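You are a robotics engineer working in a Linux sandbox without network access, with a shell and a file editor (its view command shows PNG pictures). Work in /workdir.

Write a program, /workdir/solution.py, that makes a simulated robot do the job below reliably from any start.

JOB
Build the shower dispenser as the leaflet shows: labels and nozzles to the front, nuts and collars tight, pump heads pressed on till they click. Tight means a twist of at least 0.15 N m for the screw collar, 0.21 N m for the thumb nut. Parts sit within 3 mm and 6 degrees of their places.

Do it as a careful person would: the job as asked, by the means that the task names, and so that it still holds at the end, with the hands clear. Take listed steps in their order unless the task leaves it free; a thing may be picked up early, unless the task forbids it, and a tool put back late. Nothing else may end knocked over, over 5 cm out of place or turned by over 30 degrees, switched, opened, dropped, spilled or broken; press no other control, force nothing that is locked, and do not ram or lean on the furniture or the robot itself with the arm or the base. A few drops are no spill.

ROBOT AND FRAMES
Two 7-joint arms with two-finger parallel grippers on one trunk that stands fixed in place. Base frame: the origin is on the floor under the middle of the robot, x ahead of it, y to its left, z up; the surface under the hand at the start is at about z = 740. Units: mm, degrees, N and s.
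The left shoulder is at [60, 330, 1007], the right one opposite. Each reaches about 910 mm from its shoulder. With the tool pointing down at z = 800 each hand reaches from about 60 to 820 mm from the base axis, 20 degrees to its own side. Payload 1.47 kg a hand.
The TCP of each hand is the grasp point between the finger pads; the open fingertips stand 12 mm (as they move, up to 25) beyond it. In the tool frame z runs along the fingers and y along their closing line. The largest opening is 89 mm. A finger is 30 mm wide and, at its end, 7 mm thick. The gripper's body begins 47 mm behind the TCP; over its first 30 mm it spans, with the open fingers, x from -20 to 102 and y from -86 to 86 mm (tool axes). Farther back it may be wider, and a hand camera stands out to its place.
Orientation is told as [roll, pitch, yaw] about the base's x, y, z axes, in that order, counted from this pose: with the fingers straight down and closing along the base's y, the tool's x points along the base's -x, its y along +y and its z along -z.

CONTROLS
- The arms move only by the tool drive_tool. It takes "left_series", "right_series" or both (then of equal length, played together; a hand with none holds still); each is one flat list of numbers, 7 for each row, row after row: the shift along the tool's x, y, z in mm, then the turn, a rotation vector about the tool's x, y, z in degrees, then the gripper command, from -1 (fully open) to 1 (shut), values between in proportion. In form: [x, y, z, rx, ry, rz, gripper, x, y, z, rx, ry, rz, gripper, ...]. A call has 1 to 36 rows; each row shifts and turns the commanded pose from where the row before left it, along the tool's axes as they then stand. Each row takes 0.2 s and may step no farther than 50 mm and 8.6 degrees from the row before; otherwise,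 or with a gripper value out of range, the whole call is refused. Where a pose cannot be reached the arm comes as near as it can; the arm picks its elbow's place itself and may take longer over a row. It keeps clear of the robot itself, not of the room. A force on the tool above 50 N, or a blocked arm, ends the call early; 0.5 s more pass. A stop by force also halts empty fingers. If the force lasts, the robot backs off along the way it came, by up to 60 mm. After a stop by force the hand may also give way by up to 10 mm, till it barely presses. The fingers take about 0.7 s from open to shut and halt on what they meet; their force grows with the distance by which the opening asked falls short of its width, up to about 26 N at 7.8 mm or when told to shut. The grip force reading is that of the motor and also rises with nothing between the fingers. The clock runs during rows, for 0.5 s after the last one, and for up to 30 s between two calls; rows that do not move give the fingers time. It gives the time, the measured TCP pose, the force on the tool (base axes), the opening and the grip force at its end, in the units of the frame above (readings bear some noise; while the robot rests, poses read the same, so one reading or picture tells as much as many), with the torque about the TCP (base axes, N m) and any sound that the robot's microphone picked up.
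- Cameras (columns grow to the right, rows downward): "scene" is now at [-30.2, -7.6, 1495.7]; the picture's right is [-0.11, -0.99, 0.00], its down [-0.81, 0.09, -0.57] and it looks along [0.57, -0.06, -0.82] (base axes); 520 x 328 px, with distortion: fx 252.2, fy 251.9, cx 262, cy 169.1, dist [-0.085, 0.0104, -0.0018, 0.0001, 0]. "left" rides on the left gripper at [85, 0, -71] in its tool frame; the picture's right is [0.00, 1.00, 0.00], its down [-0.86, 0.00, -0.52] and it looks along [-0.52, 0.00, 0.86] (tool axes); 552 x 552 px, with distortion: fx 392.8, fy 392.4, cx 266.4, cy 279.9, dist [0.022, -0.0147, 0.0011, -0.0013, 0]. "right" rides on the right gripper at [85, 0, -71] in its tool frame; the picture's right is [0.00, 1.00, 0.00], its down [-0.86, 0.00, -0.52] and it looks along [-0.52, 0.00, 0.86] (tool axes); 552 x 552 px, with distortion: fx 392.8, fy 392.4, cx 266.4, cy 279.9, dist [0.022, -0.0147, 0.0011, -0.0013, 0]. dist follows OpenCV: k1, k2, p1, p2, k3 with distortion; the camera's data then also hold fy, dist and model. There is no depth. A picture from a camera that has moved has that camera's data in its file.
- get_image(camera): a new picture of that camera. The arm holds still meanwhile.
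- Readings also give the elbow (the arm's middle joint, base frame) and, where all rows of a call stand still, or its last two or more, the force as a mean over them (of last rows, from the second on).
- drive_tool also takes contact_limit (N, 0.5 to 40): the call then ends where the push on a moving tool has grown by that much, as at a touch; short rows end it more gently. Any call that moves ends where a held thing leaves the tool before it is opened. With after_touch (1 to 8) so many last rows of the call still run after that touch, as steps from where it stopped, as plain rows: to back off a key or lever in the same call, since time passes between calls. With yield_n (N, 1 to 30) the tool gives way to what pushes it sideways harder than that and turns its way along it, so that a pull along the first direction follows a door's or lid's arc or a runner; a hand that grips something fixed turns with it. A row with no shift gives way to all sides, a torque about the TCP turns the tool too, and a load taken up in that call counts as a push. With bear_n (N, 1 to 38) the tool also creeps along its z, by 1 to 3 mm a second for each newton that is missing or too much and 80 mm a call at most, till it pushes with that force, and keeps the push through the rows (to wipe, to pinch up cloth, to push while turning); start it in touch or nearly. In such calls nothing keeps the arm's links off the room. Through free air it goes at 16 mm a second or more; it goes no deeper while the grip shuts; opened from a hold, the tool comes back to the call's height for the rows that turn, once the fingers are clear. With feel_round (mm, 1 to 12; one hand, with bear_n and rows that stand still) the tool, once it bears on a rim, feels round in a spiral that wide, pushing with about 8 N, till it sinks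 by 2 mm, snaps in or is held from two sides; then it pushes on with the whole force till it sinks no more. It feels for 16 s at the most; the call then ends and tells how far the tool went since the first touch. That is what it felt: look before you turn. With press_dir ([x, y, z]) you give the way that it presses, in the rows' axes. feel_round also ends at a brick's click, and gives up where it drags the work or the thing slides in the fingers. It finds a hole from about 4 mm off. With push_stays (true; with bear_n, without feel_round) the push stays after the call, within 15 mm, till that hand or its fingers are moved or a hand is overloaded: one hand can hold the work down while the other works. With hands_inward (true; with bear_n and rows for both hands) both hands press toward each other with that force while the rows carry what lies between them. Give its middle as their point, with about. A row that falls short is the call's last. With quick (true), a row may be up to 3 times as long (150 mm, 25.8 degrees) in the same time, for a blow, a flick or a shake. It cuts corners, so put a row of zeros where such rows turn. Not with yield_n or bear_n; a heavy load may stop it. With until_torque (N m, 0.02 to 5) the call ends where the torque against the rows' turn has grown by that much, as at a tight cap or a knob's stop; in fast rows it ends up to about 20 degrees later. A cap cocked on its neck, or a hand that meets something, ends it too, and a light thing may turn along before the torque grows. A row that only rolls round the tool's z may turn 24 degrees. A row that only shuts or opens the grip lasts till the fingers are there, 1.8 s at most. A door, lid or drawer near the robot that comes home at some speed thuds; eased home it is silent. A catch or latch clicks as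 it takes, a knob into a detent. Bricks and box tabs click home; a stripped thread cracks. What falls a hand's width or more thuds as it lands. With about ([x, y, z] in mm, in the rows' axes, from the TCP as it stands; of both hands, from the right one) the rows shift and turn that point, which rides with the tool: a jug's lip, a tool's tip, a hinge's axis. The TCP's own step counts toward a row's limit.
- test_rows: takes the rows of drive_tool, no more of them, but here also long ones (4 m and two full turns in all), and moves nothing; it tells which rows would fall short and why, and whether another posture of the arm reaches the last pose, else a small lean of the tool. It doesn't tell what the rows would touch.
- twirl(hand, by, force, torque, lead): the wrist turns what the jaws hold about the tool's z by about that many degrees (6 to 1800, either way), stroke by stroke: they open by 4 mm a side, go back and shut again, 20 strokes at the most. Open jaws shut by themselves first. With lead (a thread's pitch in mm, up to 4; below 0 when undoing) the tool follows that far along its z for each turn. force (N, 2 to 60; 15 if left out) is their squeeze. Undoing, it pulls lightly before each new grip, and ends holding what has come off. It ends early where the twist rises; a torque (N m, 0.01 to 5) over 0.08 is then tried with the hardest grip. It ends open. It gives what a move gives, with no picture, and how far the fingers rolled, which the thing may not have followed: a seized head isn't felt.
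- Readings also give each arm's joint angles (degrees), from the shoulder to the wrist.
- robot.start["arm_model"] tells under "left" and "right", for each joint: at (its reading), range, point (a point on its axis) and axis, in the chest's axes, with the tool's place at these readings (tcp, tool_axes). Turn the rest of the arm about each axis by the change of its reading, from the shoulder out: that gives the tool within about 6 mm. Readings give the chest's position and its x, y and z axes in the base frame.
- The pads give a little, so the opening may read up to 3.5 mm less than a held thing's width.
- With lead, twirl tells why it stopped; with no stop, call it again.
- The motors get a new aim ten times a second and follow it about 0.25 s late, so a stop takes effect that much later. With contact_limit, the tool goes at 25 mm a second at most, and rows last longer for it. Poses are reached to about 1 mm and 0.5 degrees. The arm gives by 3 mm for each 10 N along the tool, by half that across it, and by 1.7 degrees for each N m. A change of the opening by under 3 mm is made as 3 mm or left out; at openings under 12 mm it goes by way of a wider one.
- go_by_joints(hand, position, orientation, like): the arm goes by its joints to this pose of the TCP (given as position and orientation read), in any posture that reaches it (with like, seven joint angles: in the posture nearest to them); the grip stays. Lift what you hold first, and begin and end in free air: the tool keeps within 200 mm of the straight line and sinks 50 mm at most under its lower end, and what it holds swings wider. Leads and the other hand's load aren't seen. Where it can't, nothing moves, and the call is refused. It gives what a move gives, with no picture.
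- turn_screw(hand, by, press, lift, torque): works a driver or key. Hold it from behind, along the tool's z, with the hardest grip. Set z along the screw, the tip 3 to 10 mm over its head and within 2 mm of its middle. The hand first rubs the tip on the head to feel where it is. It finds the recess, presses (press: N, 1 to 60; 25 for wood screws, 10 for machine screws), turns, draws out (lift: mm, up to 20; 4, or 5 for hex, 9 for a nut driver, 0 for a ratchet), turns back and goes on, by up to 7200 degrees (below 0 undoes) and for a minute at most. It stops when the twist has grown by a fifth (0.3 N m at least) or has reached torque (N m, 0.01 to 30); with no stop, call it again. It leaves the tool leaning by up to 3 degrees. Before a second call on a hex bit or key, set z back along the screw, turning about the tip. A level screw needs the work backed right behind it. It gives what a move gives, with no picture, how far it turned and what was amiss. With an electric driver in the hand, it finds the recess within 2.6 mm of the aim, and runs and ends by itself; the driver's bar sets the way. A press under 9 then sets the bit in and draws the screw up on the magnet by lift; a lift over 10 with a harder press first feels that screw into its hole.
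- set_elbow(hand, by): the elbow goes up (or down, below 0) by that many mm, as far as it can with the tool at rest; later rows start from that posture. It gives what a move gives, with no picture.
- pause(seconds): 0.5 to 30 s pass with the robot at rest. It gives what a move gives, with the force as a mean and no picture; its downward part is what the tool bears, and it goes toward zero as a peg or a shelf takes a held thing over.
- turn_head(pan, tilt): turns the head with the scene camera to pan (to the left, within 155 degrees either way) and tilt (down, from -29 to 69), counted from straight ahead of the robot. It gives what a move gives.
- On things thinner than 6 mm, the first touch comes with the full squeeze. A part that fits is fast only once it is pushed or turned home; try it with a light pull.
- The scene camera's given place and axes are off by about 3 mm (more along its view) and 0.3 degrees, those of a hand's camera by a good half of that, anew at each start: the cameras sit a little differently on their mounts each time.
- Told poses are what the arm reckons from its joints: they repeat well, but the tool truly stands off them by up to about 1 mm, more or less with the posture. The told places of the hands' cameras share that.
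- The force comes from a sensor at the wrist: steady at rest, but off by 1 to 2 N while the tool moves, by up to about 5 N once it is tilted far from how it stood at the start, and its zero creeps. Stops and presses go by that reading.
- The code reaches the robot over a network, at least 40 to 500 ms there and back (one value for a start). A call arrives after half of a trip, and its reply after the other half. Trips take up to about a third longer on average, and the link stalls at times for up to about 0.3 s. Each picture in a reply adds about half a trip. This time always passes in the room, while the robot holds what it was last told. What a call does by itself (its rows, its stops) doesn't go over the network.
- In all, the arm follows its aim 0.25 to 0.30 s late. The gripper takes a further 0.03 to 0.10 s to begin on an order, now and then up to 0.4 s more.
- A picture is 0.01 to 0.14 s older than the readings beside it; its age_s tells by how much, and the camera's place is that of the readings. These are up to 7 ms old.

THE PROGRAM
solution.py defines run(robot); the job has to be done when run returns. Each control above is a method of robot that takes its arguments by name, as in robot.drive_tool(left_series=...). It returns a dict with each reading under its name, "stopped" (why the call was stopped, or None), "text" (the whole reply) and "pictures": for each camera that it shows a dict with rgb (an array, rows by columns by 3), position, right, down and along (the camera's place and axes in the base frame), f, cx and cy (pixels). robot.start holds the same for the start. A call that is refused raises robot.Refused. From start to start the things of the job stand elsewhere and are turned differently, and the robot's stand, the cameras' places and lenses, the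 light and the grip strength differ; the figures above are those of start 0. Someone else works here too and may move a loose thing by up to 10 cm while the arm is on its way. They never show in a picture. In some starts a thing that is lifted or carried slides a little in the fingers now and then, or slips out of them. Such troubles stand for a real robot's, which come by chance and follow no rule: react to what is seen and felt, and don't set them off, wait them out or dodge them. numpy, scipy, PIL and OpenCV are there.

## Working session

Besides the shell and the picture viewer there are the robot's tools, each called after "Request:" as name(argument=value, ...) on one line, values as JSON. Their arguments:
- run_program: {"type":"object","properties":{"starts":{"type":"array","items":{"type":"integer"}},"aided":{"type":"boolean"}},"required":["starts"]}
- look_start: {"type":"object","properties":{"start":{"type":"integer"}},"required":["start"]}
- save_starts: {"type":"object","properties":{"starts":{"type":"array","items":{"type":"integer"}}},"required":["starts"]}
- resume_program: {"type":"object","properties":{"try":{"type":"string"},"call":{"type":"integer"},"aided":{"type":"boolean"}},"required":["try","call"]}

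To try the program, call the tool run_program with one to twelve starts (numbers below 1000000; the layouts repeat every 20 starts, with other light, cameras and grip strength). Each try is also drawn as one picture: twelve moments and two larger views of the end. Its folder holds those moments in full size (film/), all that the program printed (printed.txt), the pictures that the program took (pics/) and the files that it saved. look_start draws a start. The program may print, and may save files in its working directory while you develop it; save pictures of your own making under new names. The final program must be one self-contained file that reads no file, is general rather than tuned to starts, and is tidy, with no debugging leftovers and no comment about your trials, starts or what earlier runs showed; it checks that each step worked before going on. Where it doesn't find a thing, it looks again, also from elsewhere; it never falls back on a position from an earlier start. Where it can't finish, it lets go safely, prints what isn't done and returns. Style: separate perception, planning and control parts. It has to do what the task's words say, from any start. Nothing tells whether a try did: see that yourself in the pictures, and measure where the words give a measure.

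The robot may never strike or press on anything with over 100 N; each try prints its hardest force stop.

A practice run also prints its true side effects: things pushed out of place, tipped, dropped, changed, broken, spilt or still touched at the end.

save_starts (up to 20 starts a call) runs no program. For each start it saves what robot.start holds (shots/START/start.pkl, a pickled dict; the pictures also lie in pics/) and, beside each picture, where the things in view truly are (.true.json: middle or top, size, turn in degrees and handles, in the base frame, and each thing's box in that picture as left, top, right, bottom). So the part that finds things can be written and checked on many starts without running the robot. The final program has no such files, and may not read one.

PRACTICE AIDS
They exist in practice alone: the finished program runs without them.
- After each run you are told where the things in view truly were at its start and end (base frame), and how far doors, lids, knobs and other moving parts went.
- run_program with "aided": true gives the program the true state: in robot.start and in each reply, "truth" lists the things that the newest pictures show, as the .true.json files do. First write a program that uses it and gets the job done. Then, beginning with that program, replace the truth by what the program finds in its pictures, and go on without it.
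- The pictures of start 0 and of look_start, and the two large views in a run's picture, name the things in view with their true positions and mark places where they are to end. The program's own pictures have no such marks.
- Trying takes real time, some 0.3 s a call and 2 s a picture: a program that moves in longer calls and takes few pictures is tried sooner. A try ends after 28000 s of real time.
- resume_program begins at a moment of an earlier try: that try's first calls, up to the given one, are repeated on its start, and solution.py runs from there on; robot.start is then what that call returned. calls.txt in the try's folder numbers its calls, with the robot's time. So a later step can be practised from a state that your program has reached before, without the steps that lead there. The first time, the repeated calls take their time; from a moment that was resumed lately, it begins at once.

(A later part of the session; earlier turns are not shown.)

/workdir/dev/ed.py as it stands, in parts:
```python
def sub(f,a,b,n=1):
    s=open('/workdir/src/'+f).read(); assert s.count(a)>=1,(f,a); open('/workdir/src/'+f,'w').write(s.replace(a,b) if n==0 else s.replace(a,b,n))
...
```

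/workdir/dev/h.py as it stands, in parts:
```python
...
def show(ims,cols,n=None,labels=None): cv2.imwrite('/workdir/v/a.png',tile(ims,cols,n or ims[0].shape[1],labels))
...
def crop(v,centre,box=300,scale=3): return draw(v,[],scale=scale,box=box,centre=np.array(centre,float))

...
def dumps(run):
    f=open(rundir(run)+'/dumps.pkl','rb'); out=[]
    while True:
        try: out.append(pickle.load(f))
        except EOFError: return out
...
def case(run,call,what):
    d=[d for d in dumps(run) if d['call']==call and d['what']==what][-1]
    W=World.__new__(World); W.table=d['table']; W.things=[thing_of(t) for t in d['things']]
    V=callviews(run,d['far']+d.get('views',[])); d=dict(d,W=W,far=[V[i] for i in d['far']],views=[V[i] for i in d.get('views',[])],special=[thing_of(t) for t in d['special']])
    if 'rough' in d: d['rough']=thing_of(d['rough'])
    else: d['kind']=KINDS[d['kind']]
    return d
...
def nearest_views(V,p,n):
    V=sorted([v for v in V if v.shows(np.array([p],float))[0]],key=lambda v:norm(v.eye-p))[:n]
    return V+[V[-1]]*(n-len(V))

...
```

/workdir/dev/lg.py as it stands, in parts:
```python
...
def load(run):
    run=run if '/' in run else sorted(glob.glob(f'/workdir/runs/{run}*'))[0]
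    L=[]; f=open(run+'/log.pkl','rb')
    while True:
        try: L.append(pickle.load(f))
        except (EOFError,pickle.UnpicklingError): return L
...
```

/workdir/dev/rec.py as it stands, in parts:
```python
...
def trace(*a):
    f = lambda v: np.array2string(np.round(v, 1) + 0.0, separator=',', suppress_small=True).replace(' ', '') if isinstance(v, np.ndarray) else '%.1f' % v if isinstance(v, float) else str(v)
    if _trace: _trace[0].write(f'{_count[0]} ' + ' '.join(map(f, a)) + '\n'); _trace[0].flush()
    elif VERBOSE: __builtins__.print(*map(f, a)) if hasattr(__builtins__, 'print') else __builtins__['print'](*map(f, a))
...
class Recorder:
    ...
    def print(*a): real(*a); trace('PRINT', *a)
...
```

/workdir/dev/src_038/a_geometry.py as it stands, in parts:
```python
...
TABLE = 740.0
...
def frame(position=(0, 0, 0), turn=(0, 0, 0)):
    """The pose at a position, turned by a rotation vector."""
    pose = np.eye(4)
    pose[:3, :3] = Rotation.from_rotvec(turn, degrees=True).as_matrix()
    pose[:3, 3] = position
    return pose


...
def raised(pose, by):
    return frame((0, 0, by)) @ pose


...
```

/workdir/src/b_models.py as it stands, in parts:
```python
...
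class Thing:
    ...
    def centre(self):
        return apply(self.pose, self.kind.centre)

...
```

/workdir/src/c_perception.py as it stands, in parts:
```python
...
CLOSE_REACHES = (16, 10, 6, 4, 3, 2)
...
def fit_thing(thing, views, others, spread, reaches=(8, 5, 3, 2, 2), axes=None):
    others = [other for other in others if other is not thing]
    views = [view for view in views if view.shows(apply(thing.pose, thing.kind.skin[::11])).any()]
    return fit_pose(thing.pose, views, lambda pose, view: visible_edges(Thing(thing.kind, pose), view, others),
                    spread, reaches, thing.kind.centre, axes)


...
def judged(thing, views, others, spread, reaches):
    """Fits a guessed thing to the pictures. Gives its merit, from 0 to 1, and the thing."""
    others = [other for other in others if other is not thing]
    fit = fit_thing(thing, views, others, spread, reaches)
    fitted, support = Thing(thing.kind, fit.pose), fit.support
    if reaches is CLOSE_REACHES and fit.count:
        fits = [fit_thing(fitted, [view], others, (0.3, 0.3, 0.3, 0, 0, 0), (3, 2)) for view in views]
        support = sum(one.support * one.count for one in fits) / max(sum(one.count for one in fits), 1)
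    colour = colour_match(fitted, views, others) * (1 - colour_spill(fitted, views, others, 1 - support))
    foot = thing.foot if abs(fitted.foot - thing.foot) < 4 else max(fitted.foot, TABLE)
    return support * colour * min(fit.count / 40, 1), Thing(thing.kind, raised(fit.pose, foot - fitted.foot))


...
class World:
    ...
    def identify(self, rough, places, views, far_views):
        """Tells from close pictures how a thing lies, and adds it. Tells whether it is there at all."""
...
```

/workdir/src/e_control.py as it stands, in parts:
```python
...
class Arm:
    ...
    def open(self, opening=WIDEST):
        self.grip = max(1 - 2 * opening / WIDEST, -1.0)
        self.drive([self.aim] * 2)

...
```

Request:
run_program(starts=[1,3,8,11,14,18], aided=true)

```text
start 1: the program ran to its end; ended at 2825 s after 1392 calls; force stops 0; side effects: none; picture: runs/039_start1/film.png
truly, at the start (base frame, mm): shampoo refill bottle middle [370.0, 71.0, 801.0], turned 177.0 degrees; pump insert middle [502.0, -443.0, 815.0], turned -97.0 degrees; shampoo tag middle [428.0, 247.0, 765.0], turned -122.0 degrees; conditioner refill bottle middle [637.0, 128.0, 801.0], turned 123.0 degrees; pump insert middle [556.0, -449.0, 815.0], turned -97.0 degrees; conditioner tag middle [485.0, 341.0, 765.0], turned -122.0 degrees; body wash refill bottle middle [593.0, 265.0, 801.0], turned 173.0 degrees; body wash tag middle [456.0, 294.0, 765.0], turned -122.0 degrees; locking bar middle [480.0, 38.0, 754.0], turned -89.0 degrees; screw collar middle [415.0, -137.0, 748.0], turned -92.0 degrees; pump head middle [709.0, -177.0, 749.0], turned -35.0 degrees; screw collar middle [439.0, -249.0, 748.0], turned -104.0 degrees; pump head middle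 [619.0, -316.0, 749.0], turned -89.0 degrees; screw collar middle [501.0, -362.0, 748.0], turned -134.0 degrees; pump head middle [596.0, -227.0, 749.0], turned -41.0 degrees; thumb nut middle [554.0, 153.0, 747.0], turned -126.0 degrees
truly, at the end (base frame, mm): shampoo refill bottle middle [622.0, 18.0, 807.0], turned -88.0 degrees; pump insert middle [622.0, 18.0, 838.0], turned -102.0 degrees; shampoo tag middle [428.0, 247.0, 765.0], turned -122.0 degrees; conditioner refill bottle middle [622.0, -50.0, 807.0], turned -88.0 degrees; pump insert middle [622.0, -118.0, 838.0], turned -32.0 degrees; conditioner tag middle [485.0, 341.0, 765.0], turned -122.0 degrees; body wash refill bottle middle [622.0, -118.0, 807.0], turned -88.0 degrees; pump insert middle [622.0, -50.0, 838.0], turned -102.0 degrees; body wash tag middle [456.0, 294.0, 765.0], turned -122.0 degrees; locking bar middle [622.0, -51.0, 849.0], turned 90.0 degrees; screw collar middle [622.0, 18.0, 865.0], turned -104.0 degrees; screw collar middle [622.0, -50.0, 865.0], turned -100.0 degrees; pump head middle [611.0, 18.0, 903.0], turned -90.0 degrees; screw collar middle [622.0, -118.0, 865.0], turned -71.0 degrees; pump head middle [462.0, -337.0, 748.0], turned -47.0 degrees; thumb nut middle [622.0, 72.0, 859.0], turned -171.0 degrees
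Trouble: injected.
Trouble: injected.
Trouble: injected.
Trouble: injected.
Trouble: injected.
undone []

start 3: the program ran to its end; ended at 2531 s after 1225 calls; force stops 0; side effects: sd collar1 is still touched; picture: runs/039_start3/film.png
truly, at the start (base frame, mm): shampoo refill bottle middle [429.0, 221.0, 801.0], turned 151.0 degrees; pump insert middle [533.0, -379.0, 815.0], turned -118.0 degrees; shampoo tag middle [291.0, 301.0, 765.0], turned -102.0 degrees; conditioner refill bottle middle [490.0, 433.0, 801.0], turned -176.0 degrees; pump insert middle [582.0, -405.0, 815.0], turned -118.0 degrees; conditioner tag middle [314.0, 409.0, 765.0], turned -102.0 degrees; body wash refill bottle middle [562.0, 128.0, 801.0], turned -79.0 degrees; pump insert middle [630.0, -431.0, 815.0], turned -118.0 degrees; body wash tag middle [303.0, 355.0, 765.0], turned -102.0 degrees; locking bar middle [255.0, 50.0, 754.0], turned -83.0 degrees; screw collar middle [264.0, -155.0, 748.0], turned -108.0 degrees; pump head middle [570.0, -220.0, 749.0], turned -47.0 degrees; screw collar middle [271.0, -240.0, 748.0], turned -54.0 degrees; pump head middle [473.0, -232.0, 749.0], turned -137.0 degrees; screw collar middle [350.0, -282.0, 748.0], turned -55.0 degrees; pump head middle [468.0, -170.0, 749.0], turned -49.0 degrees
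truly, at the end (base frame, mm): shampoo refill bottle middle [472.0, 68.0, 807.0], turned -90.0 degrees; pump insert middle [471.0, -68.0, 838.0], turned 155.0 degrees; shampoo tag middle [291.0, 301.0, 765.0], turned -102.0 degrees; conditioner refill bottle middle [472.0, 0.0, 807.0], turned -90.0 degrees; pump insert middle [472.0, 68.0, 838.0], turned -134.0 degrees; conditioner tag middle [314.0, 409.0, 765.0], turned -102.0 degrees; body wash refill bottle middle [472.0, -68.0, 807.0], turned -91.0 degrees; pump insert middle [471.0, 1.0, 838.0], turned -135.0 degrees; body wash tag middle [303.0, 355.0, 765.0], turned -102.0 degrees; locking bar middle [472.0, 0.0, 849.0], turned -90.0 degrees; screw collar middle [264.0, -155.0, 748.0], turned -108.0 degrees; pump head middle [570.0, -220.0, 749.0], turned -47.0 degrees; screw collar middle [165.0, 341.0, 746.0], turned 102.0 degrees; pump head middle [473.0, -232.0, 749.0], turned -137.0 degrees; screw collar middle [472.0, 68.0, 865.0], turned -57.0 degrees; pump head middle [286.0, -302.0, 749.0], turned -59.0 degrees
Trouble: injected.
Trouble: injected.
Trouble: injected.
Trouble: injected.
Trouble: injected.
undone []

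start 8: the program ran to its end; ended at 3430 s after 1879 calls; force stops 0; side effects: none; picture: runs/039_start8/film.png
truly, at the start (base frame, mm): shampoo refill bottle middle [544.0, 304.0, 801.0], turned -54.0 degrees; pump insert middle [555.0, -366.0, 815.0], turned -122.0 degrees; shampoo tag middle [381.0, 305.0, 765.0], turned -67.0 degrees; conditioner refill bottle middle [469.0, 397.0, 801.0], turned -127.0 degrees; pump insert middle [601.0, -395.0, 815.0], turned -122.0 degrees; conditioner tag middle [339.0, 406.0, 765.0], turned -67.0 degrees; body wash refill bottle middle [528.0, 554.0, 801.0], turned 53.0 degrees; pump insert middle [648.0, -424.0, 815.0], turned -122.0 degrees; body wash tag middle [360.0, 356.0, 765.0], turned -67.0 degrees; locking bar middle [387.0, 72.0, 754.0], turned -80.0 degrees; screw collar middle [337.0, -170.0, 748.0], turned -102.0 degrees; pump head middle [650.0, -136.0, 749.0], turned -94.0 degrees; screw collar middle [339.0, -275.0, 748.0], turned 90.0 degrees; pump head middle [575.0, -164.0, 749.0], turned -97.0 degrees; screw collar middle [419.0, -377.0, 748.0], turned -102.0 degrees; pump head middle [434.0, -237.0, 749.0], turned -13.0 degrees
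truly, at the end (base frame, mm): shampoo refill bottle middle [572.0, 68.0, 807.0], turned -88.0 degrees; shampoo tag middle [524.0, 68.0, 766.0], turned 90.0 degrees; conditioner refill bottle middle [572.0, 0.0, 807.0], turned -88.0 degrees; conditioner tag middle [524.0, 0.0, 766.0], turned 90.0 degrees; body wash refill bottle middle [572.0, -68.0, 807.0], turned -89.0 degrees; body wash tag middle [524.0, -68.0, 766.0], turned 90.0 degrees; locking bar middle [571.0, -1.0, 849.0], turned -90.0 degrees; screw collar middle [572.0, 68.0, 865.0], turned -121.0 degrees; pump head middle [561.0, 0.0, 903.0], turned -90.0 degrees; screw collar middle [572.0, -68.0, 865.0], turned 86.0 degrees; pump head middle [560.0, -68.0, 903.0], turned -90.0 degrees; screw collar middle [572.0, 0.0, 865.0], turned -133.0 degrees; pump head middle [561.0, 68.0, 903.0], turned -90.0 degrees; thumb nut middle [572.0, -122.0, 859.0], turned 150.0 degrees; thumb nut middle [572.0, 122.0, 859.0], turned -164.0 degrees; tag block middle [356.0, 354.0, 750.0], turned -67.0 degrees
Trouble: the pump head is no longer where it was.
Trouble: injected.
Trouble: injected.
Trouble: the right arm stopped in row 11 (right hand): the arm was blocked (arm near the robot's body); the commanded pose is now the measured one.
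Trouble: the right arm ended 27 mm and 0 degrees short of its pose.
Trouble: injected.
Trouble: injected.
Trouble: injected.
undone []

start 11: the program ran to its end; ended at 1536 s after 796 calls; force stops 0; side effects: none; picture: runs/039_start11/film.png
truly, at the start (base frame, mm): shampoo refill bottle middle [445.0, 355.0, 801.0], turned -106.0 degrees; pump insert middle [479.0, -359.0, 815.0], turned -117.0 degrees; shampoo tag middle [298.0, 323.0, 765.0], turned -102.0 degrees; conditioner refill bottle middle [589.0, 70.0, 801.0], turned 1.0 degrees; pump insert middle [528.0, -384.0, 815.0], turned -117.0 degrees; conditioner tag middle [321.0, 430.0, 765.0], turned -102.0 degrees; body wash refill bottle middle [502.0, 220.0, 801.0], turned 146.0 degrees; pump insert middle [577.0, -409.0, 815.0], turned -117.0 degrees; body wash tag middle [309.0, 376.0, 765.0], turned -102.0 degrees; locking bar middle [315.0, 51.0, 754.0], turned -110.0 degrees; screw collar middle [288.0, -211.0, 748.0], turned -85.0 degrees; pump head middle [623.0, -180.0, 749.0], turned -102.0 degrees; screw collar middle [279.0, -274.0, 748.0], turned -91.0 degrees; pump head middle [557.0, -205.0, 749.0], turned -98.0 degrees; screw collar middle [360.0, -394.0, 748.0], turned -22.0 degrees; pump head middle [381.0, -247.0, 749.0], turned -9.0 degrees
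truly, at the end (base frame, mm): shampoo refill bottle middle [522.0, 67.0, 807.0], turned -90.0 degrees; pump insert middle [479.0, -359.0, 815.0], turned -117.0 degrees; shampoo tag middle [298.0, 323.0, 765.0], turned -102.0 degrees; conditioner refill bottle middle [522.0, 0.0, 807.0], turned -89.0 degrees; pump insert middle [528.0, -384.0, 815.0], turned -117.0 degrees; conditioner tag middle [321.0, 430.0, 765.0], turned -102.0 degrees; body wash refill bottle middle [521.0, -69.0, 807.0], turned -90.0 degrees; pump insert middle [577.0, -409.0, 815.0], turned -117.0 degrees; body wash tag middle [309.0, 376.0, 765.0], turned -102.0 degrees; locking bar middle [521.0, -1.0, 849.0], turned -90.0 degrees; screw collar middle [288.0, -211.0, 748.0], turned -85.0 degrees; pump head middle [623.0, -180.0, 749.0], turned -102.0 degrees; screw collar middle [279.0, -274.0, 748.0], turned -91.0 degrees; pump head middle [557.0, -205.0, 749.0], turned -98.0 degrees; screw collar middle [360.0, -394.0, 748.0], turned -22.0 degrees; pump head middle [381.0, -247.0, 749.0], turned -9.0 degrees
Trouble: injected.
Trouble: the right thumb nut does not get tight.
Trouble: the thumb nut is no longer where it was.
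Trouble: no thumb nut is to be found.
Trouble: no thumb nut is to be found.
undone ['right thumb nut', 'insert of the orange bottle', 'insert of the green bottle', 'insert of the blue bottle', 'collar of the orange bottle', 'collar of the green bottle', 'collar of the blue bottle', 'head of the orange bottle', 'head of the green bottle', 'head of the blue bottle', 'orange tag', 'green tag', 'blue tag']

start 14: the program ran to its end; ended at 3147 s after 1609 calls; force stops 0; side effects: none; picture: runs/039_start14/film.png
truly, at the start (base frame, mm): shampoo refill bottle middle [570.0, 141.0, 801.0], turned -156.0 degrees; shampoo tag middle [564.0, 287.0, 765.0], turned -66.0 degrees; conditioner refill bottle middle [673.0, 292.0, 801.0], turned -155.0 degrees; conditioner tag middle [519.0, 387.0, 765.0], turned -66.0 degrees; body wash refill bottle middle [764.0, 378.0, 801.0], turned -107.0 degrees; pump insert middle [817.0, -398.0, 815.0], turned -64.0 degrees; body wash tag middle [541.0, 337.0, 765.0], turned -66.0 degrees; locking bar middle [480.0, 9.0, 754.0], turned -84.0 degrees; screw collar middle [523.0, -348.0, 748.0], turned -102.0 degrees; pump head middle [687.0, -248.0, 749.0], turned 100.0 degrees; screw collar middle [484.0, -212.0, 748.0], turned -61.0 degrees; pump head middle [618.0, -331.0, 749.0], turned -128.0 degrees; screw collar middle [443.0, -389.0, 748.0], turned -113.0 degrees; pump head middle [495.0, -278.0, 749.0], turned -12.0 degrees; thumb nut middle [657.0, 147.0, 747.0], turned 52.0 degrees; thumb nut middle [572.0, -203.0, 747.0], turned -55.0 degrees
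truly, at the end (base frame, mm): shampoo refill bottle middle [672.0, 18.0, 807.0], turned -89.0 degrees; shampoo tag middle [624.0, 17.0, 766.0], turned -90.0 degrees; conditioner refill bottle middle [672.0, -50.0, 807.0], turned -91.0 degrees; conditioner tag middle [624.0, -50.0, 766.0], turned -90.0 degrees; body wash refill bottle middle [672.0, -118.0, 807.0], turned -89.0 degrees; body wash tag middle [543.0, 338.0, 765.0], turned -66.0 degrees; locking bar middle [672.0, -51.0, 849.0], turned 90.0 degrees; screw collar middle [672.0, -118.0, 865.0], turned 105.0 degrees; pump head middle [661.0, -118.0, 903.0], turned -90.0 degrees; screw collar middle [672.0, 18.0, 865.0], turned -74.0 degrees; pump head middle [661.0, 18.0, 903.0], turned -90.0 degrees; screw collar middle [672.0, -50.0, 865.0], turned -139.0 degrees; pump head middle [661.0, -50.0, 903.0], turned -90.0 degrees; thumb nut middle [672.0, 72.0, 859.0], turned 163.0 degrees; thumb nut middle [672.0, -172.0, 859.0], turned -103.0 degrees; tag block middle [542.0, 337.0, 750.0], turned -66.0 degrees
Trouble: injected.
Trouble: injected.
Trouble: the thumb nut is no longer where it was.
Trouble: injected.
Trouble: injected.
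Trouble: injected.
undone []

start 18: the program ran to its end; ended at 4682 s after 2249 calls; force stops 0; side effects: none; picture: runs/039_start18/film.png
truly, at the start (base frame, mm): shampoo refill bottle middle [476.0, 428.0, 801.0], turned 99.0 degrees; pump insert middle [619.0, -355.0, 815.0], turned -94.0 degrees; shampoo tag middle [376.0, 313.0, 765.0], turned -75.0 degrees; conditioner refill bottle middle [722.0, 416.0, 801.0], turned 148.0 degrees; conditioner tag middle [349.0, 420.0, 765.0], turned -75.0 degrees; body wash refill bottle middle [566.0, 391.0, 801.0], turned 132.0 degrees; body wash tag middle [362.0, 367.0, 765.0], turned -75.0 degrees; locking bar middle [359.0, 99.0, 754.0], turned -82.0 degrees; screw collar middle [334.0, -154.0, 748.0], turned -116.0 degrees; pump head middle [555.0, -183.0, 749.0], turned 82.0 degrees; screw collar middle [421.0, -269.0, 748.0], turned 138.0 degrees; pump head middle [552.0, -265.0, 749.0], turned -90.0 degrees; screw collar middle [412.0, -367.0, 748.0], turned -116.0 degrees; pump head middle [465.0, -168.0, 749.0], turned -33.0 degrees; thumb nut middle [431.0, 188.0, 747.0], turned 85.0 degrees; thumb nut middle [451.0, -60.0, 747.0], turned -124.0 degrees
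truly, at the end (base frame, mm): shampoo refill bottle middle [572.0, 118.0, 807.0], turned -89.0 degrees; pump insert middle [572.0, 118.0, 838.0], turned -120.0 degrees; shampoo tag middle [376.0, 313.0, 765.0], turned -75.0 degrees; conditioner refill bottle middle [571.0, 50.0, 807.0], turned -90.0 degrees; pump insert middle [585.0, -84.0, 767.0], turned -63.0 degrees; conditioner tag middle [349.0, 420.0, 765.0], turned -75.0 degrees; body wash refill bottle middle [572.0, -19.0, 807.0], turned -90.0 degrees; pump insert middle [572.0, 50.0, 838.0], turned -122.0 degrees; body wash tag middle [362.0, 367.0, 765.0], turned -75.0 degrees; locking bar middle [572.0, 49.0, 849.0], turned 90.0 degrees; screw collar middle [334.0, -154.0, 748.0], turned -116.0 degrees; pump head middle [555.0, -183.0, 749.0], turned 82.0 degrees; screw collar middle [421.0, -269.0, 748.0], turned 138.0 degrees; pump head middle [552.0, -265.0, 749.0], turned -90.0 degrees; screw collar middle [412.0, -367.0, 748.0], turned -116.0 degrees; pump head middle [465.0, -168.0, 749.0], turned -33.0 degrees
Trouble: injected.
Trouble: the right arm stopped in row 33 (right hand): the held thing left the tool; the commanded pose is now the measured one.
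Trouble: no pump insert is to be found.
Trouble: no pump insert is to be found.
Trouble: no pump insert is to be found.
Trouble: no pump insert is to be found.
undone ['insert of the blue bottle', 'collar of the orange bottle', 'collar of the green bottle', 'collar of the blue bottle', 'head of the orange bottle', 'head of the green bottle', 'head of the blue bottle', 'orange tag', 'green tag']
```

```bash
cd /workdir; echo "--- 11"; sed -n '/INJECT/,$p' runs/039_start11/trace.txt | cut -c1-210 | head -70; echo "--- 8"; grep -n "INJECT\|RELAY\|SHOVE\|PRINT\|PLAN\|route" runs/039_start8/trace.txt | grep -B6 -A8 "was blocked" | cut -c1-220
```

```text
--- 11
335 INJECT thumb nut 26 48 [340.5,-134.9,783.9] 44.0
336 PRINT Trouble: injected.
395 seek thumb nut 76.0 [385.7,-185.5,747.] 180.0
419 identify thumb nut [(56, 0, 747), (56, 0, 747), (56, 0, 747), (50, 179, 747)] [(56, 2, 745), (55, 1, 747), (55, 1, 747)]
419 survey 23 []
420 PLAN right thumb nut right 0.2 [386.4,-185.7,747.] 0.0 tilt 0.0
425 sight 0.91 0.91 64 [-0.1,-0.1,-3.8,0.,0.,0.]
431 sight 0.91 0.91 64 [1.5,-1.4,-4.,0.,0.,0.]
438 sight 0.81 0.70 64 [1.4,-1.4,-3.4,0.,0.,0.]
439 width 27.6 [-0.4,-0.1,0.1,0.1,0.1,0.1]
441 gripped 0.60 [-0.4,0.4,-0.7] [-1.1,0.,0.,0.,0.,0.]
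442 route [[385, -184, 803], [400, -130, 803], [401, -123, 813], [421, -123, 813], [441, -123, 823], [461, -123, 893], [481, -123, 913], [501, -123, 913], [521, -123, 920], [521, -123, 920]]
448 held 0.73 0.76 45 [4.1,0.,-3.8,0.,0.,0.] [0.3,0.,0.3] [0.,-6.3,0.]
448 built 0.62 399 [0.2,0.3,-0.3,0.,0.,0.2]
454 held 0.73 0.69 45 [4.1,0.,-4.3,0.,0.,0.] [0.3,0.,-0.4] [0.,1.6,0.]
454 built 0.63 738 [0.2,0.3,-0.4,0.,0.,0.1]
459 touch h=14.5 [-0.2,0.8] [0.3,0.,0.6] 
460 touch h=13.2 [0.2,0.8] [0.2,0.3,0.3] 
461 felt stopped in row 5 (right hand): it sank and bears again, or is held from two sides; the commanded pose is now the measured one
461 touch h=7.6 [-0.6,0.9] [0.7,0.1,0.3] 
462 twirl the grip shut on nothing 310.0 887.9 
463 twirl None 1080.0 887.9 
464 twirl None 1080.0 889.7 
465 twirl the jaws are shut, and hold nothing 0.0 890.7 
465 PRINT Trouble: the right thumb nut does not get tight.
524 survey 23 []
524 short right
525 PLAN right thumb nut left 0.1 [521.5,-122.2,866.1] 0.5 tilt 0.0
530 sight 0.45 0.47 64 [-3.4,0.1,-0.4,0.,0.,0.]
536 sight 0.52 0.58 64 [2.1,-0.6,-8.1,0.,0.,0.]
543 sight 0.28 0.31 64 [2.,-0.4,-1.5,0.,0.,0.]
543 PRINT Trouble: the thumb nut is no longer where it was.
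602 seek thumb nut 103.7 [520.4,-122.5,858.5] 0.0
602 survey 22 ['thumb nut']
672 survey 22 ['thumb nut']
672 PRINT Trouble: no thumb nut is to be found.
726 survey 22 ['thumb nut']
796 survey 22 ['thumb nut']
796 PRINT Trouble: no thumb nut is to be found.
796 STEP right thumb nut False
796 PRINT undone ['right thumb nut', 'insert of the orange bottle', 'insert of the green bottle', 'insert of the blue bottle', 'collar of the orange bottle', 'collar of the green bottle', 'collar of the blue bo
--- 8
59:415 route [[470, 397, 863], [466, 318, 863], [464, 278, 883], [452, 1, 883], [472, 1, 893], [572, 1, 893], [572, 1, 886]]
69:444 PLAN blue bottle left 1.8 [527.6,553.4,801.] 0.0 tilt 0.0
75:470 INJECT blue bottle 10 39 [488.7,376.3,764.8] 24.0
76:471 PRINT Trouble: injected.
80:555 RELAY pump head right 18.2 [401.,-239.7,748.1] 90.0 [413.8,-209.7,747.7] 27.5
86:571 route [[404, -241, 788], [413, -230, 788], [422, -220, 788], [423, -218, 790], [423, -218, 790]]
87:573 PRINT Trouble: the right arm stopped in row 11 (right hand): the arm was blocked (arm near the robot's body); the commanded pose is now the measured one.
88:577 PRINT Trouble: the right arm ended 27 mm and 0 degrees short of its pose.
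92:661 RELAY pump head right 12.7 [408.6,-253.8,749.2] 180.0 [425.,-218.,757.8] 96.0
98:687 route [[409, -249, 793], [413, -244, 793], [425, -228, 793], [425, -228, 790]]
103:736 PLAN blue bottle left 1.9 [478.2,363.7,801.] 0.0 tilt 0.0
109:762 route [[479, 363, 863], [476, 323, 863], [474, 284, 883], [451, -69, 883], [471, -69, 893], [571, -69, 893], [571, -69, 886]]
120:786 PLAN locking bar left 1.9 [386.9,72.5,754.3] 0.0 tilt 0.0
126:814 INJECT locking bar 10 40 [388.4,52.3,785.8] 41.8
127:815 PRINT Trouble: injected.
```

```bash
cd /workdir; echo "--- 18"; grep "INJECT\|RELAY\|SHOVE\|PRINT\|PLAN\|seek\|identify\|HEARD" runs/039_start18/trace.txt | tail -32 | cut -c1-200; grep route runs/039_start18/trace.txt | tail -1; echo "--- 3";  grep "INJECT\|RELAY\|SHOVE\|PRINT\|PLAN\|seek\|identify\|HEARD" runs/039_start3/trace.txt | tail -14 | cut -c1-200; grep -h "INJECT" runs/039_*/trace.txt | cut -c1-100
```

```text
--- 18
1539 seek pump insert 6.2 [578.1,100.1,860.1] 84.5
1563 identify pump insert [(6, 84, 852), (3, 84, 860), (3, 84, 860), (2, 84, 860)] [(7, 89, 849), (7, 86, 853), (7, 129, 878)]
1633 seek pump insert 7.2 [579.8,32.,860.1] 84.5
1657 identify pump insert [(13, 84, 852), (6, 84, 855), (5, 84, 860), (4, 84, 860)] [(19, 87, 853), (18, 92, 850), (18, 83, 849)]
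1657 seek pump insert 7.0 [579.5,1.3,860.1] 84.5
1681 identify pump insert [(25, 84, 766), (21, 84, 770), (11, 84, 775), (5, 84, 860)] [(27, 101, 775), (27, 83, 760), (26, 103, 776)]
1681 PRINT Trouble: no pump insert is to be found.
1735 seek pump insert 36.0 [584.,-94.3,770.6] 84.5
1759 identify pump insert [(23, 84, 766), (21, 84, 770), (13, 84, 770), (12, 84, 764)] [(46, 78, 766), (45, 78, 766), (45, 78, 766)]
1760 SHOVE pump insert right [587.6,-93.5,766.9] [584.7,-163.4,781.2] [-0.2,0.3,-0.9] [0.,45.,0.]
1785 identify pump insert [(28, 84, 764), (13, 84, 748), (12, 84, 860), (11, 78, 766)] [(54, 80, 765), (33, 95, 758), (30, 95, 757)]
1839 seek pump insert 17.3 [571.1,-18.4,932.] 0.0
1863 identify pump insert [(19, 84, 770), (12, 84, 770), (5, 84, 770), (5, 84, 854)] [(21, 84, 770), (21, 83, 772), (21, 83, 771)]
1863 seek pump insert 10.7 [579.,-94.7,770.6] 84.5
1887 identify pump insert [(14, 84, 748), (9, 84, 755), (7, 84, 860), (7, 84, 748)] [(15, 94, 753), (13, 84, 748), (13, 84, 748)]
1887 seek pump insert 9.5 [585.1,-30.6,860.1] 84.5
1911 identify pump insert [(22, 84, 748), (15, 84, 851), (15, 84, 766), (14, 84, 770)] [(21, 88, 853), (20, 89, 761), (19, 89, 760)]
1981 seek pump insert 7.7 [579.8,31.8,860.1] 84.5
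2005 identify pump insert [(13, 84, 852), (6, 84, 860), (6, 84, 855), (4, 84, 860)] [(18, 88, 850), (17, 91, 849), (16, 91, 849)]
2005 seek pump insert 5.7 [560.,-163.6,748.6] 84.5
2029 identify pump insert [(19, 84, 756), (5, 84, 748), (5, 84, 748), (5, 84, 748)] [(65, 78, 763), (33, 78, 763), (31, 78, 763)]
2029 seek pump insert 5.2 [579.9,99.5,860.1] 84.5
2053 identify pump insert [(6, 84, 854), (3, 84, 860), (3, 84, 860), (2, 84, 860)] [(8, 101, 855), (7, 85, 849), (7, 89, 856)]
2053 PRINT Trouble: no pump insert is to be found.
2107 seek pump insert 8.5 [580.7,67.4,860.1] 84.5
2131 identify pump insert [(6, 84, 860), (6, 84, 860), (4, 84, 865), (3, 84, 860)] [(7, 91, 856), (7, 116, 871), (7, 93, 856)]
2131 seek pump insert 5.6 [584.4,128.2,860.1] 84.5
2155 identify pump insert [(13, 84, 851), (5, 84, 860), (5, 84, 860), (4, 84, 860)] [(18, 81, 848), (17, 87, 852), (16, 87, 852)]
2225 seek pump insert 7.7 [579.4,1.6,860.1] 84.5
2249 identify pump insert [(14, 84, 770), (10, 84, 770), (8, 84, 770), (6, 84, 860)] [(16, 89, 768), (15, 98, 773), (15, 99, 774)]
2249 PRINT Trouble: no pump insert is to be found.
2249 PRINT undone ['insert of the blue bottle', 'collar of the orange bottle', 'collar of the green bottle', 'collar of the blue bottle', 'head of the orange bottle', 'head of the green bottle', 'head
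816 route [[729, -363, 1002], [724, -351, 1002], [719, -339, 1012], [613, -59, 1012], [609, -47, 1012], [604, -35, 1032], [572, 50, 1032], [572, 50, 1029]]
--- 3
952 HEARD thud
952 PRINT Trouble: injected.
1011 seek screw collar 18.7 [558.7,-697.7,756.3] 90.0
1037 identify screw collar [(1, 89, 756)] [(1, 84, 756)]
1037 seek screw collar 13.7 [493.4,135.3,778.3] 90.0
1061 identify screw collar [(6, 89, 778), (4, 180, 748), (4, 180, 748), (4, 180, 748)] [(28, 134, 756), (23, 152, 754), (23, 160, 752)]
1061 seek screw collar 11.4 [493.2,104.4,778.3] 90.0
1077 identify screw collar [(14, 89, 756), (10, 89, 756), (10, 89, 756), (2, 0, 770)] [(32, 99, 757), (30, 76, 757), (28, 74, 757)]
1147 seek screw collar 10.4 [747.1,-711.2,748.] 0.0
1173 identify screw collar [(3, 0, 748)] [(6, 3, 748)]
1173 seek screw collar 6.0 [933.4,186.,756.3] 90.0
1173 seek screw collar 5.8 [929.2,-240.7,756.3] 90.0
1174 PLAN collar of the orange bottle right 0.1 [348.7,-282.5,748.] 0.0 tilt 0.0
1225 PRINT undone []
276 INJECT locking bar 32 34 [598.6,-49.7,895.7] 151.8
632 INJECT thumb nut 7 13 [550.9,-174.1,850.7] 110.7
877 INJECT pump insert 26 53 [532.7,-305.3,875.6] 135.5
1028 INJECT screw collar 14 22 [524.5,1.4,823.8] 84.0
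1265 INJECT pump head 18 84 [387.8,-307.1,815.5] 75.0
335 INJECT thumb nut 26 48 [340.5,-134.9,783.9] 44.0
179 INJECT green bottle 31 51 [541.3,52.8,784.2] 44.0
420 INJECT thumb nut 30 47 [541.9,102.5,804.3] 64.0
668 INJECT thumb nut 5 14 [551.9,-173.2,784.7] 44.0
1052 INJECT screw collar 42 52 [593.2,-145.8,893.8] 154.0
1476 INJECT green tag 10 23 [503.7,263.5,799.2] 59.0
355 INJECT thumb nut 2 14 [451.,-59.7,763.9] 24.0
89 INJECT pump head 13 22 [337.8,-283.2,803.8] 64.0
367 INJECT locking bar 24 41 [286.1,7.8,785.5] 41.8
597 INJECT pump insert 45 54 [525.1,9.3,875.7] 135.5
804 INJECT pump insert 6 34 [609.9,-3.3,776.5] 33.8
951 INJECT screw collar 21 23 [457.4,57.5,924.4] 184.0
171 INJECT pump head 16 45 [445.1,-134.5,873.] 134.0
470 INJECT blue bottle 10 39 [488.7,376.3,764.8] 24.0
814 INJECT locking bar 10 40 [388.4,52.3,785.8] 41.8
1005 INJECT thumb nut 13 28 [414.6,-43.,783.5] 44.0
1752 INJECT blue tag 8 32 [287.9,265.3,778.9] 39.0
```

```bash
cd /workdir; cat > /tmp/a.py <<'E'
exec(open('dev/h.py').read())
from multiprocessing import Pool
def truth_at(run,c,name):
    f=open(f'runs/{run}/log.pkl','rb'); i=-1; T=[]
    while i<c:
        n,kw,r=pickle.load(f); i+=1
        if i>c-30 and isinstance(r,dict): T+=[t for t in r.get('truth',[]) or [] if t['name']==name]
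    return T
def work(a):
    run,c=a
    d=case(run,c,'identify'); W=d['W']; r=d['rough']; kind=r.kind; V=d['views']
    T=[t for t in truth_at(run,c,kind.name) if norm(np.array(t['centre'])-r.centre)<25]
    s=f"{run} {c} {kind.name} truth {[(t['centre'],t['tilt']) for t in T[-1:]]} "
    for rest in (kind.rests[0],kind.rests[-1]):
        g=Thing(kind,frame((*r.centre[:2],r.foot))@rest.pose)
        fit=fit_thing(g,V,W.things,(6,6,2,0,0,8),CLOSE_REACHES); m=judged(g,V,W.things,(6,6,2,0,0,8),CLOSE_REACHES)[0]
        m2=judged(g,V,W.things,(6,6,0,0,0,8),CLOSE_REACHES)[0]
        s+=f"| lean {g.lean:.0f} m {m:.2f} dz {(fit.pose-g.pose)[2,3]:.1f} sup {fit.support:.2f} fixed {m2:.2f}"
    return s
jobs=[]
for run in sorted(glob.glob('runs/03[3-9]_*')):
    run=run[5:]
    if not os.path.exists(f'runs/{run}/dumps.pkl'): continue
    for l in open(f'runs/{run}/trace.txt'):
        if ' identify ' in l and ('nut' in l):
            jobs.append((run,int(l.split()[0])))
print(len(jobs))
with Pool(2) as p:
    for s in p.imap(work,jobs): print(s,flush=True)
E
time OMP_NUM_THREADS=1 python3 /tmp/a.py
```

```text
23
036_start1 371 thumb nut truth [] | lean 0 m 0.52 dz 1.0 sup 0.57 fixed 0.48| lean 180 m 0.27 dz -1.2 sup 0.35 fixed 0.30
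036_start13 830 thumb nut truth [] | lean 0 m 0.56 dz -1.1 sup 0.90 fixed 0.51| lean 180 m 0.29 dz 2.9 sup 0.49 fixed 0.20
036_start13 4321 thumb nut truth [] | lean 0 m 0.02 dz -1.8 sup 0.20 fixed 0.03| lean 180 m 0.00 dz -0.1 sup 0.19 fixed 0.00
037_start50 384 thumb nut truth [] | lean 0 m 0.51 dz -3.5 sup 0.58 fixed 0.29| lean 180 m 0.58 dz 0.0 sup 0.78 fixed 0.58
037_start50 495 thumb nut truth [] | lean 0 m 0.05 dz -2.3 sup 0.22 fixed 0.04| lean 180 m 0.04 dz 0.0 sup 0.19 fixed 0.04
037_start52 459 thumb nut truth [] | lean 0 m 0.37 dz 0.3 sup 0.84 fixed 0.37| lean 180 m 0.21 dz 4.2 sup 0.49 fixed 0.16
038_start16 462 thumb nut truth [] | lean 0 m 0.58 dz -0.1 sup 0.84 fixed 0.58| lean 180 m 0.28 dz 3.8 sup 0.41 fixed 0.19
038_start2 351 thumb nut truth [] | lean 0 m 0.78 dz -0.4 sup 0.90 fixed 0.76| lean 180 m 0.41 dz 3.6 sup 0.49 fixed 0.27
038_start2 456 thumb nut truth [] | lean 0 m 0.69 dz -0.4 sup 0.87 fixed 0.71| lean 180 m 0.39 dz 3.6 sup 0.52 fixed 0.23
038_start2 568 thumb nut truth [] | lean 0 m 0.82 dz -0.2 sup 0.92 fixed 0.80| lean 180 m 0.44 dz 3.7 sup 0.51 fixed 0.30
038_start2 724 thumb nut truth [] | lean 0 m 0.72 dz -0.4 sup 0.94 fixed 0.72| lean 180 m 0.40 dz 3.6 sup 0.54 fixed 0.27
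038_start5 899 thumb nut truth [] | lean 0 m 0.72 dz -0.1 sup 0.91 fixed 0.71| lean 180 m 0.39 dz 3.9 sup 0.50 fixed 0.26
038_start7 374 thumb nut truth [] | lean 0 m 0.62 dz 0.2 sup 0.90 fixed 0.62| lean 180 m 0.36 dz 4.0 sup 0.51 fixed 0.25
038_start7 487 thumb nut truth [] | lean 0 m 0.49 dz -0.1 sup 0.91 fixed 0.49| lean 180 m 0.26 dz 3.9 sup 0.51 fixed 0.18
038_start9 709 thumb nut truth [] | lean 0 m 0.58 dz 0.0 sup 0.92 fixed 0.58| lean 180 m 0.31 dz 4.0 sup 0.50 fixed 0.22
039_start1 609 thumb nut truth [] | lean 0 m 0.53 dz -1.0 sup 0.92 fixed 0.49| lean 180 m 0.27 dz 2.9 sup 0.51 fixed 0.16
039_start1 716 thumb nut truth [] | lean 0 m 0.57 dz -0.9 sup 0.92 fixed 0.55| lean 180 m 0.29 dz 3.1 sup 0.50 fixed 0.18
039_start11 419 thumb nut truth [] | lean 0 m 0.56 dz -4.3 sup 0.83 fixed 0.29| lean 180 m 0.51 dz -0.2 sup 0.81 fixed 0.51
039_start14 504 thumb nut truth [] | lean 0 m 0.59 dz -0.3 sup 0.91 fixed 0.58| lean 180 m 0.32 dz 3.7 sup 0.51 fixed 0.20
039_start14 593 thumb nut truth [] | lean 0 m 0.54 dz -0.2 sup 0.93 fixed 0.54| lean 180 m 0.30 dz 3.7 sup 0.52 fixed 0.19
039_start14 752 thumb nut truth [] | lean 0 m 0.51 dz -0.5 sup 0.85 fixed 0.48| lean 180 m 0.29 dz 3.4 sup 0.49 fixed 0.19
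039_start18 439 thumb nut truth [] | lean 0 m 0.84 dz -0.8 sup 0.95 fixed 0.78| lean 180 m 0.47 dz 3.1 sup 0.55 fixed 0.28
039_start8 1089 thumb nut truth [([411.0, -54.0, 747.0], 0)] | lean 0 m 0.70 dz 0.0 sup 0.90 fixed 0.69| lean 180 m 0.37 dz 4.0 sup 0.50 fixed 0.26
real	0m37.698s
user	0m48.137s
sys	0m4.475s
```

```bash
cd /workdir; cat > /tmp/e.py <<'E'
exec(open('dev/ed.py').read())
sub('c_perception.py','''    foot = thing.foot if abs(fitted.foot - thing.foot) < 4 else max(fitted.foot, TABLE)
    return support * colour * min(fit.count / 40, 1), Thing(thing.kind, raised(fit.pose, foot - fitted.foot))
''','''    sunk = (thing.foot if -5.5 < fitted.foot - thing.foot < 4 else max(fitted.foot, TABLE)) - fitted.foot
    merit = support * colour * min(fit.count / 40, 1) * np.interp(sunk, (1.5, 5), (1, 0.6))
    return merit, Thing(thing.kind, raised(fit.pose, sunk))
''')
E
python3 /tmp/e.py
cat > /tmp/a.py <<'E'
exec(open('dev/h.py').read())
d=case('039_start11',419,'identify'); W=d['W']; ok=W.identify(d['rough'],d['special'],d['views'],d['far']); print(ok,W.things[-1].centre,W.things[-1].lean)
ims=[]
for run,c,p in (('039_start18',1759,(585,-90,767)),('039_start18',2029,(585,-84,767)),('038_start16',756,(649,-195,826))):
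    d=case(run,c,'identify')
    V=(d['views']+nearest_views(d['far'],np.array(p),3))[:3]
    ims+=[crop(v,p,400,1.2) for v in V]
show(ims,3)
E
python3 /tmp/a.py
```

```text
True [ 386.34 -185.73  747.  ] 179.99999914622634
```

View /workdir/v/a.png

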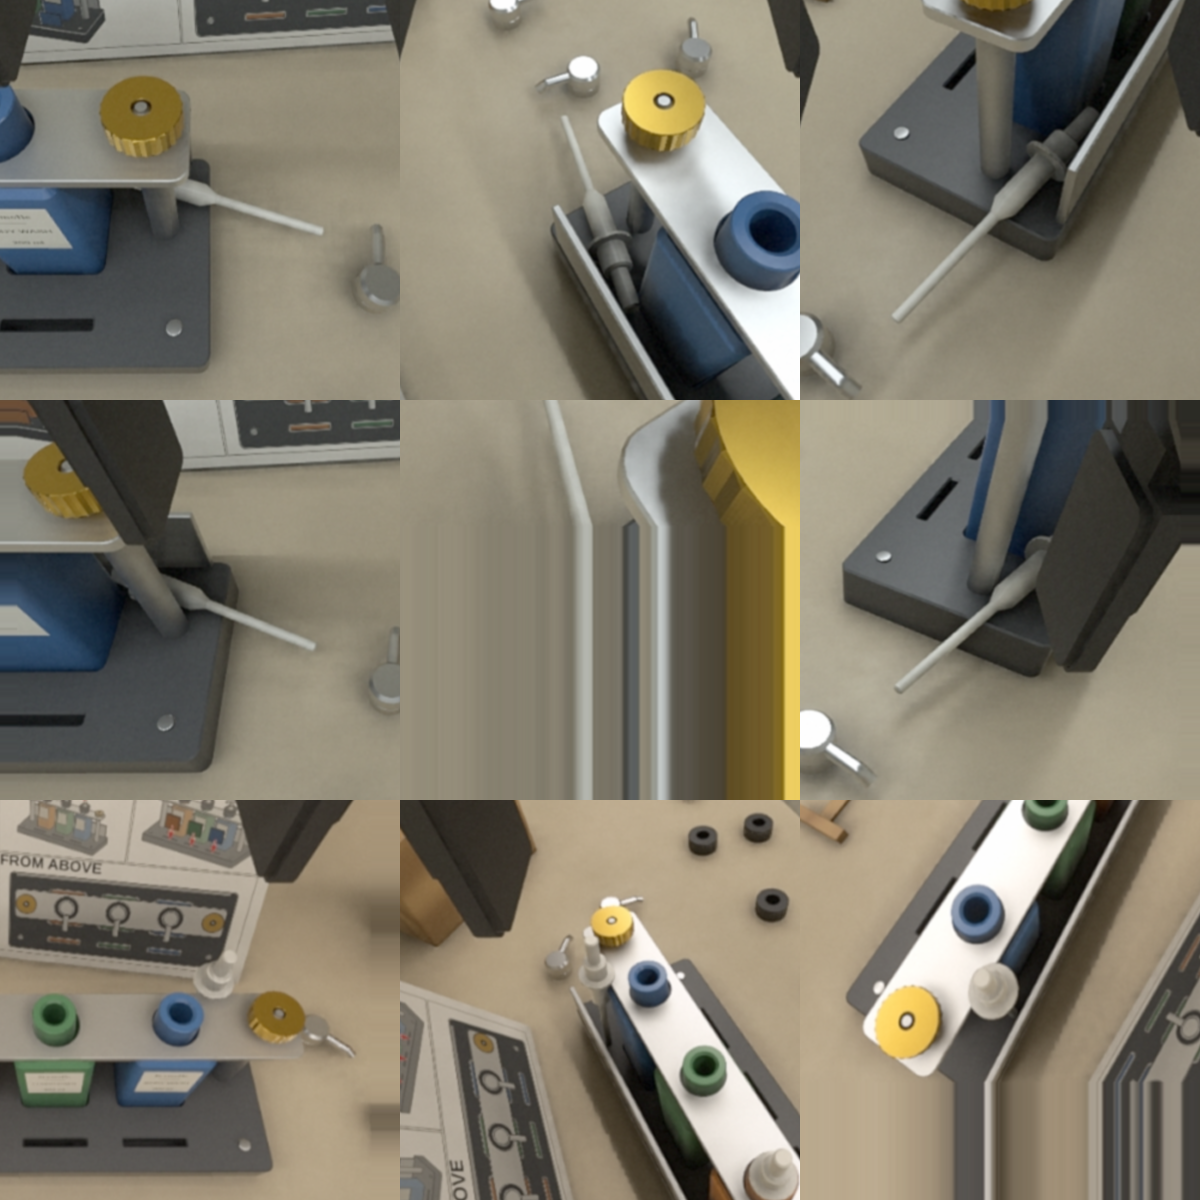

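```bash
cd /workdir; cat dev/slips.py | head -30; for r in runs/0[2-3]*; do if [ -f $r/trace.txt ]; then awk -v r=$r '/PLAN|RELAY/{p=$0} /route/{rt=$0} /left the tool|not in the fingers/{print r, "|", substr(p,1,45), "|", substr($0,1,60)}' $r/trace.txt; fi; done; for r in runs/03[4-9]*; do grep -c route $r/trace.txt; done | paste -sd+ | bc
```

```text
"""python3 dev/slips.py RUNPREFIX...: what slipped, where, and where it was found"""
exec(open('/workdir/dev/h.py').read())
import re
for run in sorted(r for p in sys.argv[1:] for r in glob.glob(f'/workdir/runs/{p}*')):
    T=[l.rstrip() for l in open(run+'/trace.txt')]; want={}
    for i,l in enumerate(T):
        if 'left the tool' in l:
            plan=[x for x in T[:i] if ' PLAN ' in x or ' RELAY ' in x][-1]; nxt=next((x for x in T[i:] if ' PLAN ' in x or ' RELAY ' in x),'')
            want[int(plan.split()[0])]=(int(l.split()[0]),plan,nxt)
    if not want: continue
    f=open(run+'/log.pkl','rb'); cur=None
    for i in range(max(v[0] for v in want.values())+1):
        n,kw,r=pickle.load(f)
        if i in want: cur=want[i]
        if cur and isinstance(r,dict) and 'left the tool' in str(r.get('stopped')):
            m=re.match(r'\d+ \w+ (.*?) (left|right) \S+ (\[.*?\])',cur[1]); h=m[2]; p=np.array(r[h+'_position']); nx=re.match(r'\d+ (\w+) .*? (?:left|right) \S+ (\[.*?\]) (\S+)',cur[2])
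            print(run[-11:],i,m[1][:22],'from',np.round(eval(m[3])).astype(int),'tool',p.round().astype(int),'->',*( (nx[1],np.round(eval(nx[2])).astype(int),nx[3]) if nx else ['LOST'])); cur=None
runs/026_start2 | 635 PLAN head of the orange bottle right 0.2  | 661 PRINT Trouble: the right arm stopped in row 27 (right ha
runs/026_start2 | 911 PLAN head of the orange bottle right 0.2  | 935 PRINT Trouble: the right arm stopped in row 19 (right ha
runs/026_start28 | 217 PLAN blue bottle left 1.8 [527.2,553.5,80 | 240 PRINT Trouble: the left arm stopped in row 5 (left hand)
runs/026_start28 | 891 PLAN head of the blue bottle right 1.1 [3 | 912 PRINT Trouble: the right arm stopped in row 23 (right ha
runs/028_start6 | 3735 PLAN head of the green bottle left 0.9 [ | 3761 PRINT Trouble: the left arm stopped in row 17 (left han
runs/029_start28 | 322 PLAN blue bottle left 1.8 [527.2,553.5,80 | 343 PRINT Trouble: the left arm stopped in row 12 (left hand
runs/029_start28 | 734 PLAN insert of the blue bottle right 0.2  | 759 PRINT Trouble: the right arm stopped in row 5 (right han
runs/029_start6 | 202 PLAN locking bar left 2.0 [431.9,115.9,75 | 222 PRINT Trouble: the left arm stopped in row 1 (left hand)
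runs/029_start6 | 306 PLAN locking bar left 2.0 [433.6,116.,753 | 327 PRINT Trouble: the left arm stopped in row 6 (left hand)
runs/030_start28 | 233 PLAN blue bottle left 1.8 [527.2,553.5,80 | 258 PRINT Trouble: the left arm stopped in row 8 (left hand)
runs/030_start28 | 352 PLAN blue bottle left 1.9 [513.5,492.2,80 | 377 PRINT Trouble: the left arm stopped in row 7 (left hand)
runs/030_start28 | 798 PLAN insert of the blue bottle right 0.2  | 816 PRINT Trouble: the right arm stopped in row 35 (right ha
runs/030_start40 | 962 PLAN orange tag left 11.4 [385.,240.9,765 | 989 PRINT Trouble: the left arm stopped in row 20 (left hand
runs/030_start42 | 407 PLAN right thumb nut right 0.3 [490.1,180 | 435 PRINT Trouble: the right arm stopped in row 12 (right ha
runs/030_start42 | 519 PLAN right thumb nut right 1.3 [468.3,-6. | 547 PRINT Trouble: the right arm stopped in row 13 (right ha
runs/030_start42 | 631 PLAN right thumb nut right 1.3 [472.4,-17 | 659 PRINT Trouble: the right arm stopped in row 10 (right ha
runs/030_start42 | 1077 PLAN head of the orange bottle right 0.2 | 1105 PRINT Trouble: the right arm stopped in row 4 (right ha
runs/030_start6 | 304 PLAN locking bar left 2.0 [431.7,115.8,75 | 330 PRINT Trouble: the left arm stopped in row 12 (left hand
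runs/035_start45 | 212 PLAN blue bottle left 1.8 [629.5,331.8,80 | 240 PRINT Trouble: the left arm stopped in row 5 (left hand)
runs/035_start45 | 1173 PLAN green tag left 10.7 [493.1,515.,765 | 1195 PRINT Trouble: the left arm stopped in row 24 (left han
runs/035_start48 | 769 PLAN head of the green bottle right 0.4 [ | 793 PRINT Trouble: the right arm stopped in row 4 (right han
runs/036_start10 | 206 RELAY orange bottle left 9.8 [250.6,117.9 | 223 PRINT Trouble: the left arm stopped in row 11 (left hand
runs/037_start50 | 281 PLAN left thumb nut right 0.0 [351.2,-142 | 301 PRINT Trouble: the right arm stopped in row 7 (right han
runs/037_start50 | 605 PLAN insert of the green bottle right 0.1 | 629 PRINT Trouble: the right arm stopped in row 36 (right ha
runs/037_start52 | 349 PLAN right thumb nut right 0.9 [431.,239. | 376 PRINT Trouble: the right arm stopped in row 22 (right ha
runs/037_start53 | 438 PLAN insert of the blue bottle right 0.0  | 464 PRINT Trouble: the right arm stopped in row 30 (right ha
runs/038_start2 | 457 PLAN left thumb nut left 0.0 [283.8,57.9, | 485 PRINT Trouble: the left arm stopped in row 12 (left hand
runs/038_start2 | 1354 PLAN head of the orange bottle right 0.2 | 1378 PRINT Trouble: the right arm stopped in row 27 (right h
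runs/038_start5 | 325 PLAN blue bottle left 2.4 [646.,166.1,801 | 347 PRINT Trouble: the left arm stopped in row 4 (left hand)
runs/038_start5 | 592 PLAN locking bar left 2.2 [393.9,49.1,755 | 620 PRINT Trouble: the left arm stopped in row 5 (left hand)
runs/038_start5 | 792 PLAN right thumb nut right 0.0 [395.1,-99 | 816 PRINT Trouble: the right arm stopped in row 12 (right ha
runs/038_start9 | 391 PLAN blue bottle left 1.5 [275.7,64.7,801 | 413 PRINT Trouble: the left arm stopped in row 15 (left hand
runs/038_start9 | 601 PLAN left thumb nut right 0.0 [279.2,-124 | 626 PRINT Trouble: the right arm stopped in row 8 (right han
runs/038_start9 | 864 PLAN insert of the green bottle right 0.1 | 888 PRINT Trouble: the right arm stopped in row 22 (right ha
runs/039_start18 | 522 PLAN insert of the green bottle right 0.8 | 540 PRINT Trouble: the right arm stopped in row 33 (right habash: bc: command not found
```

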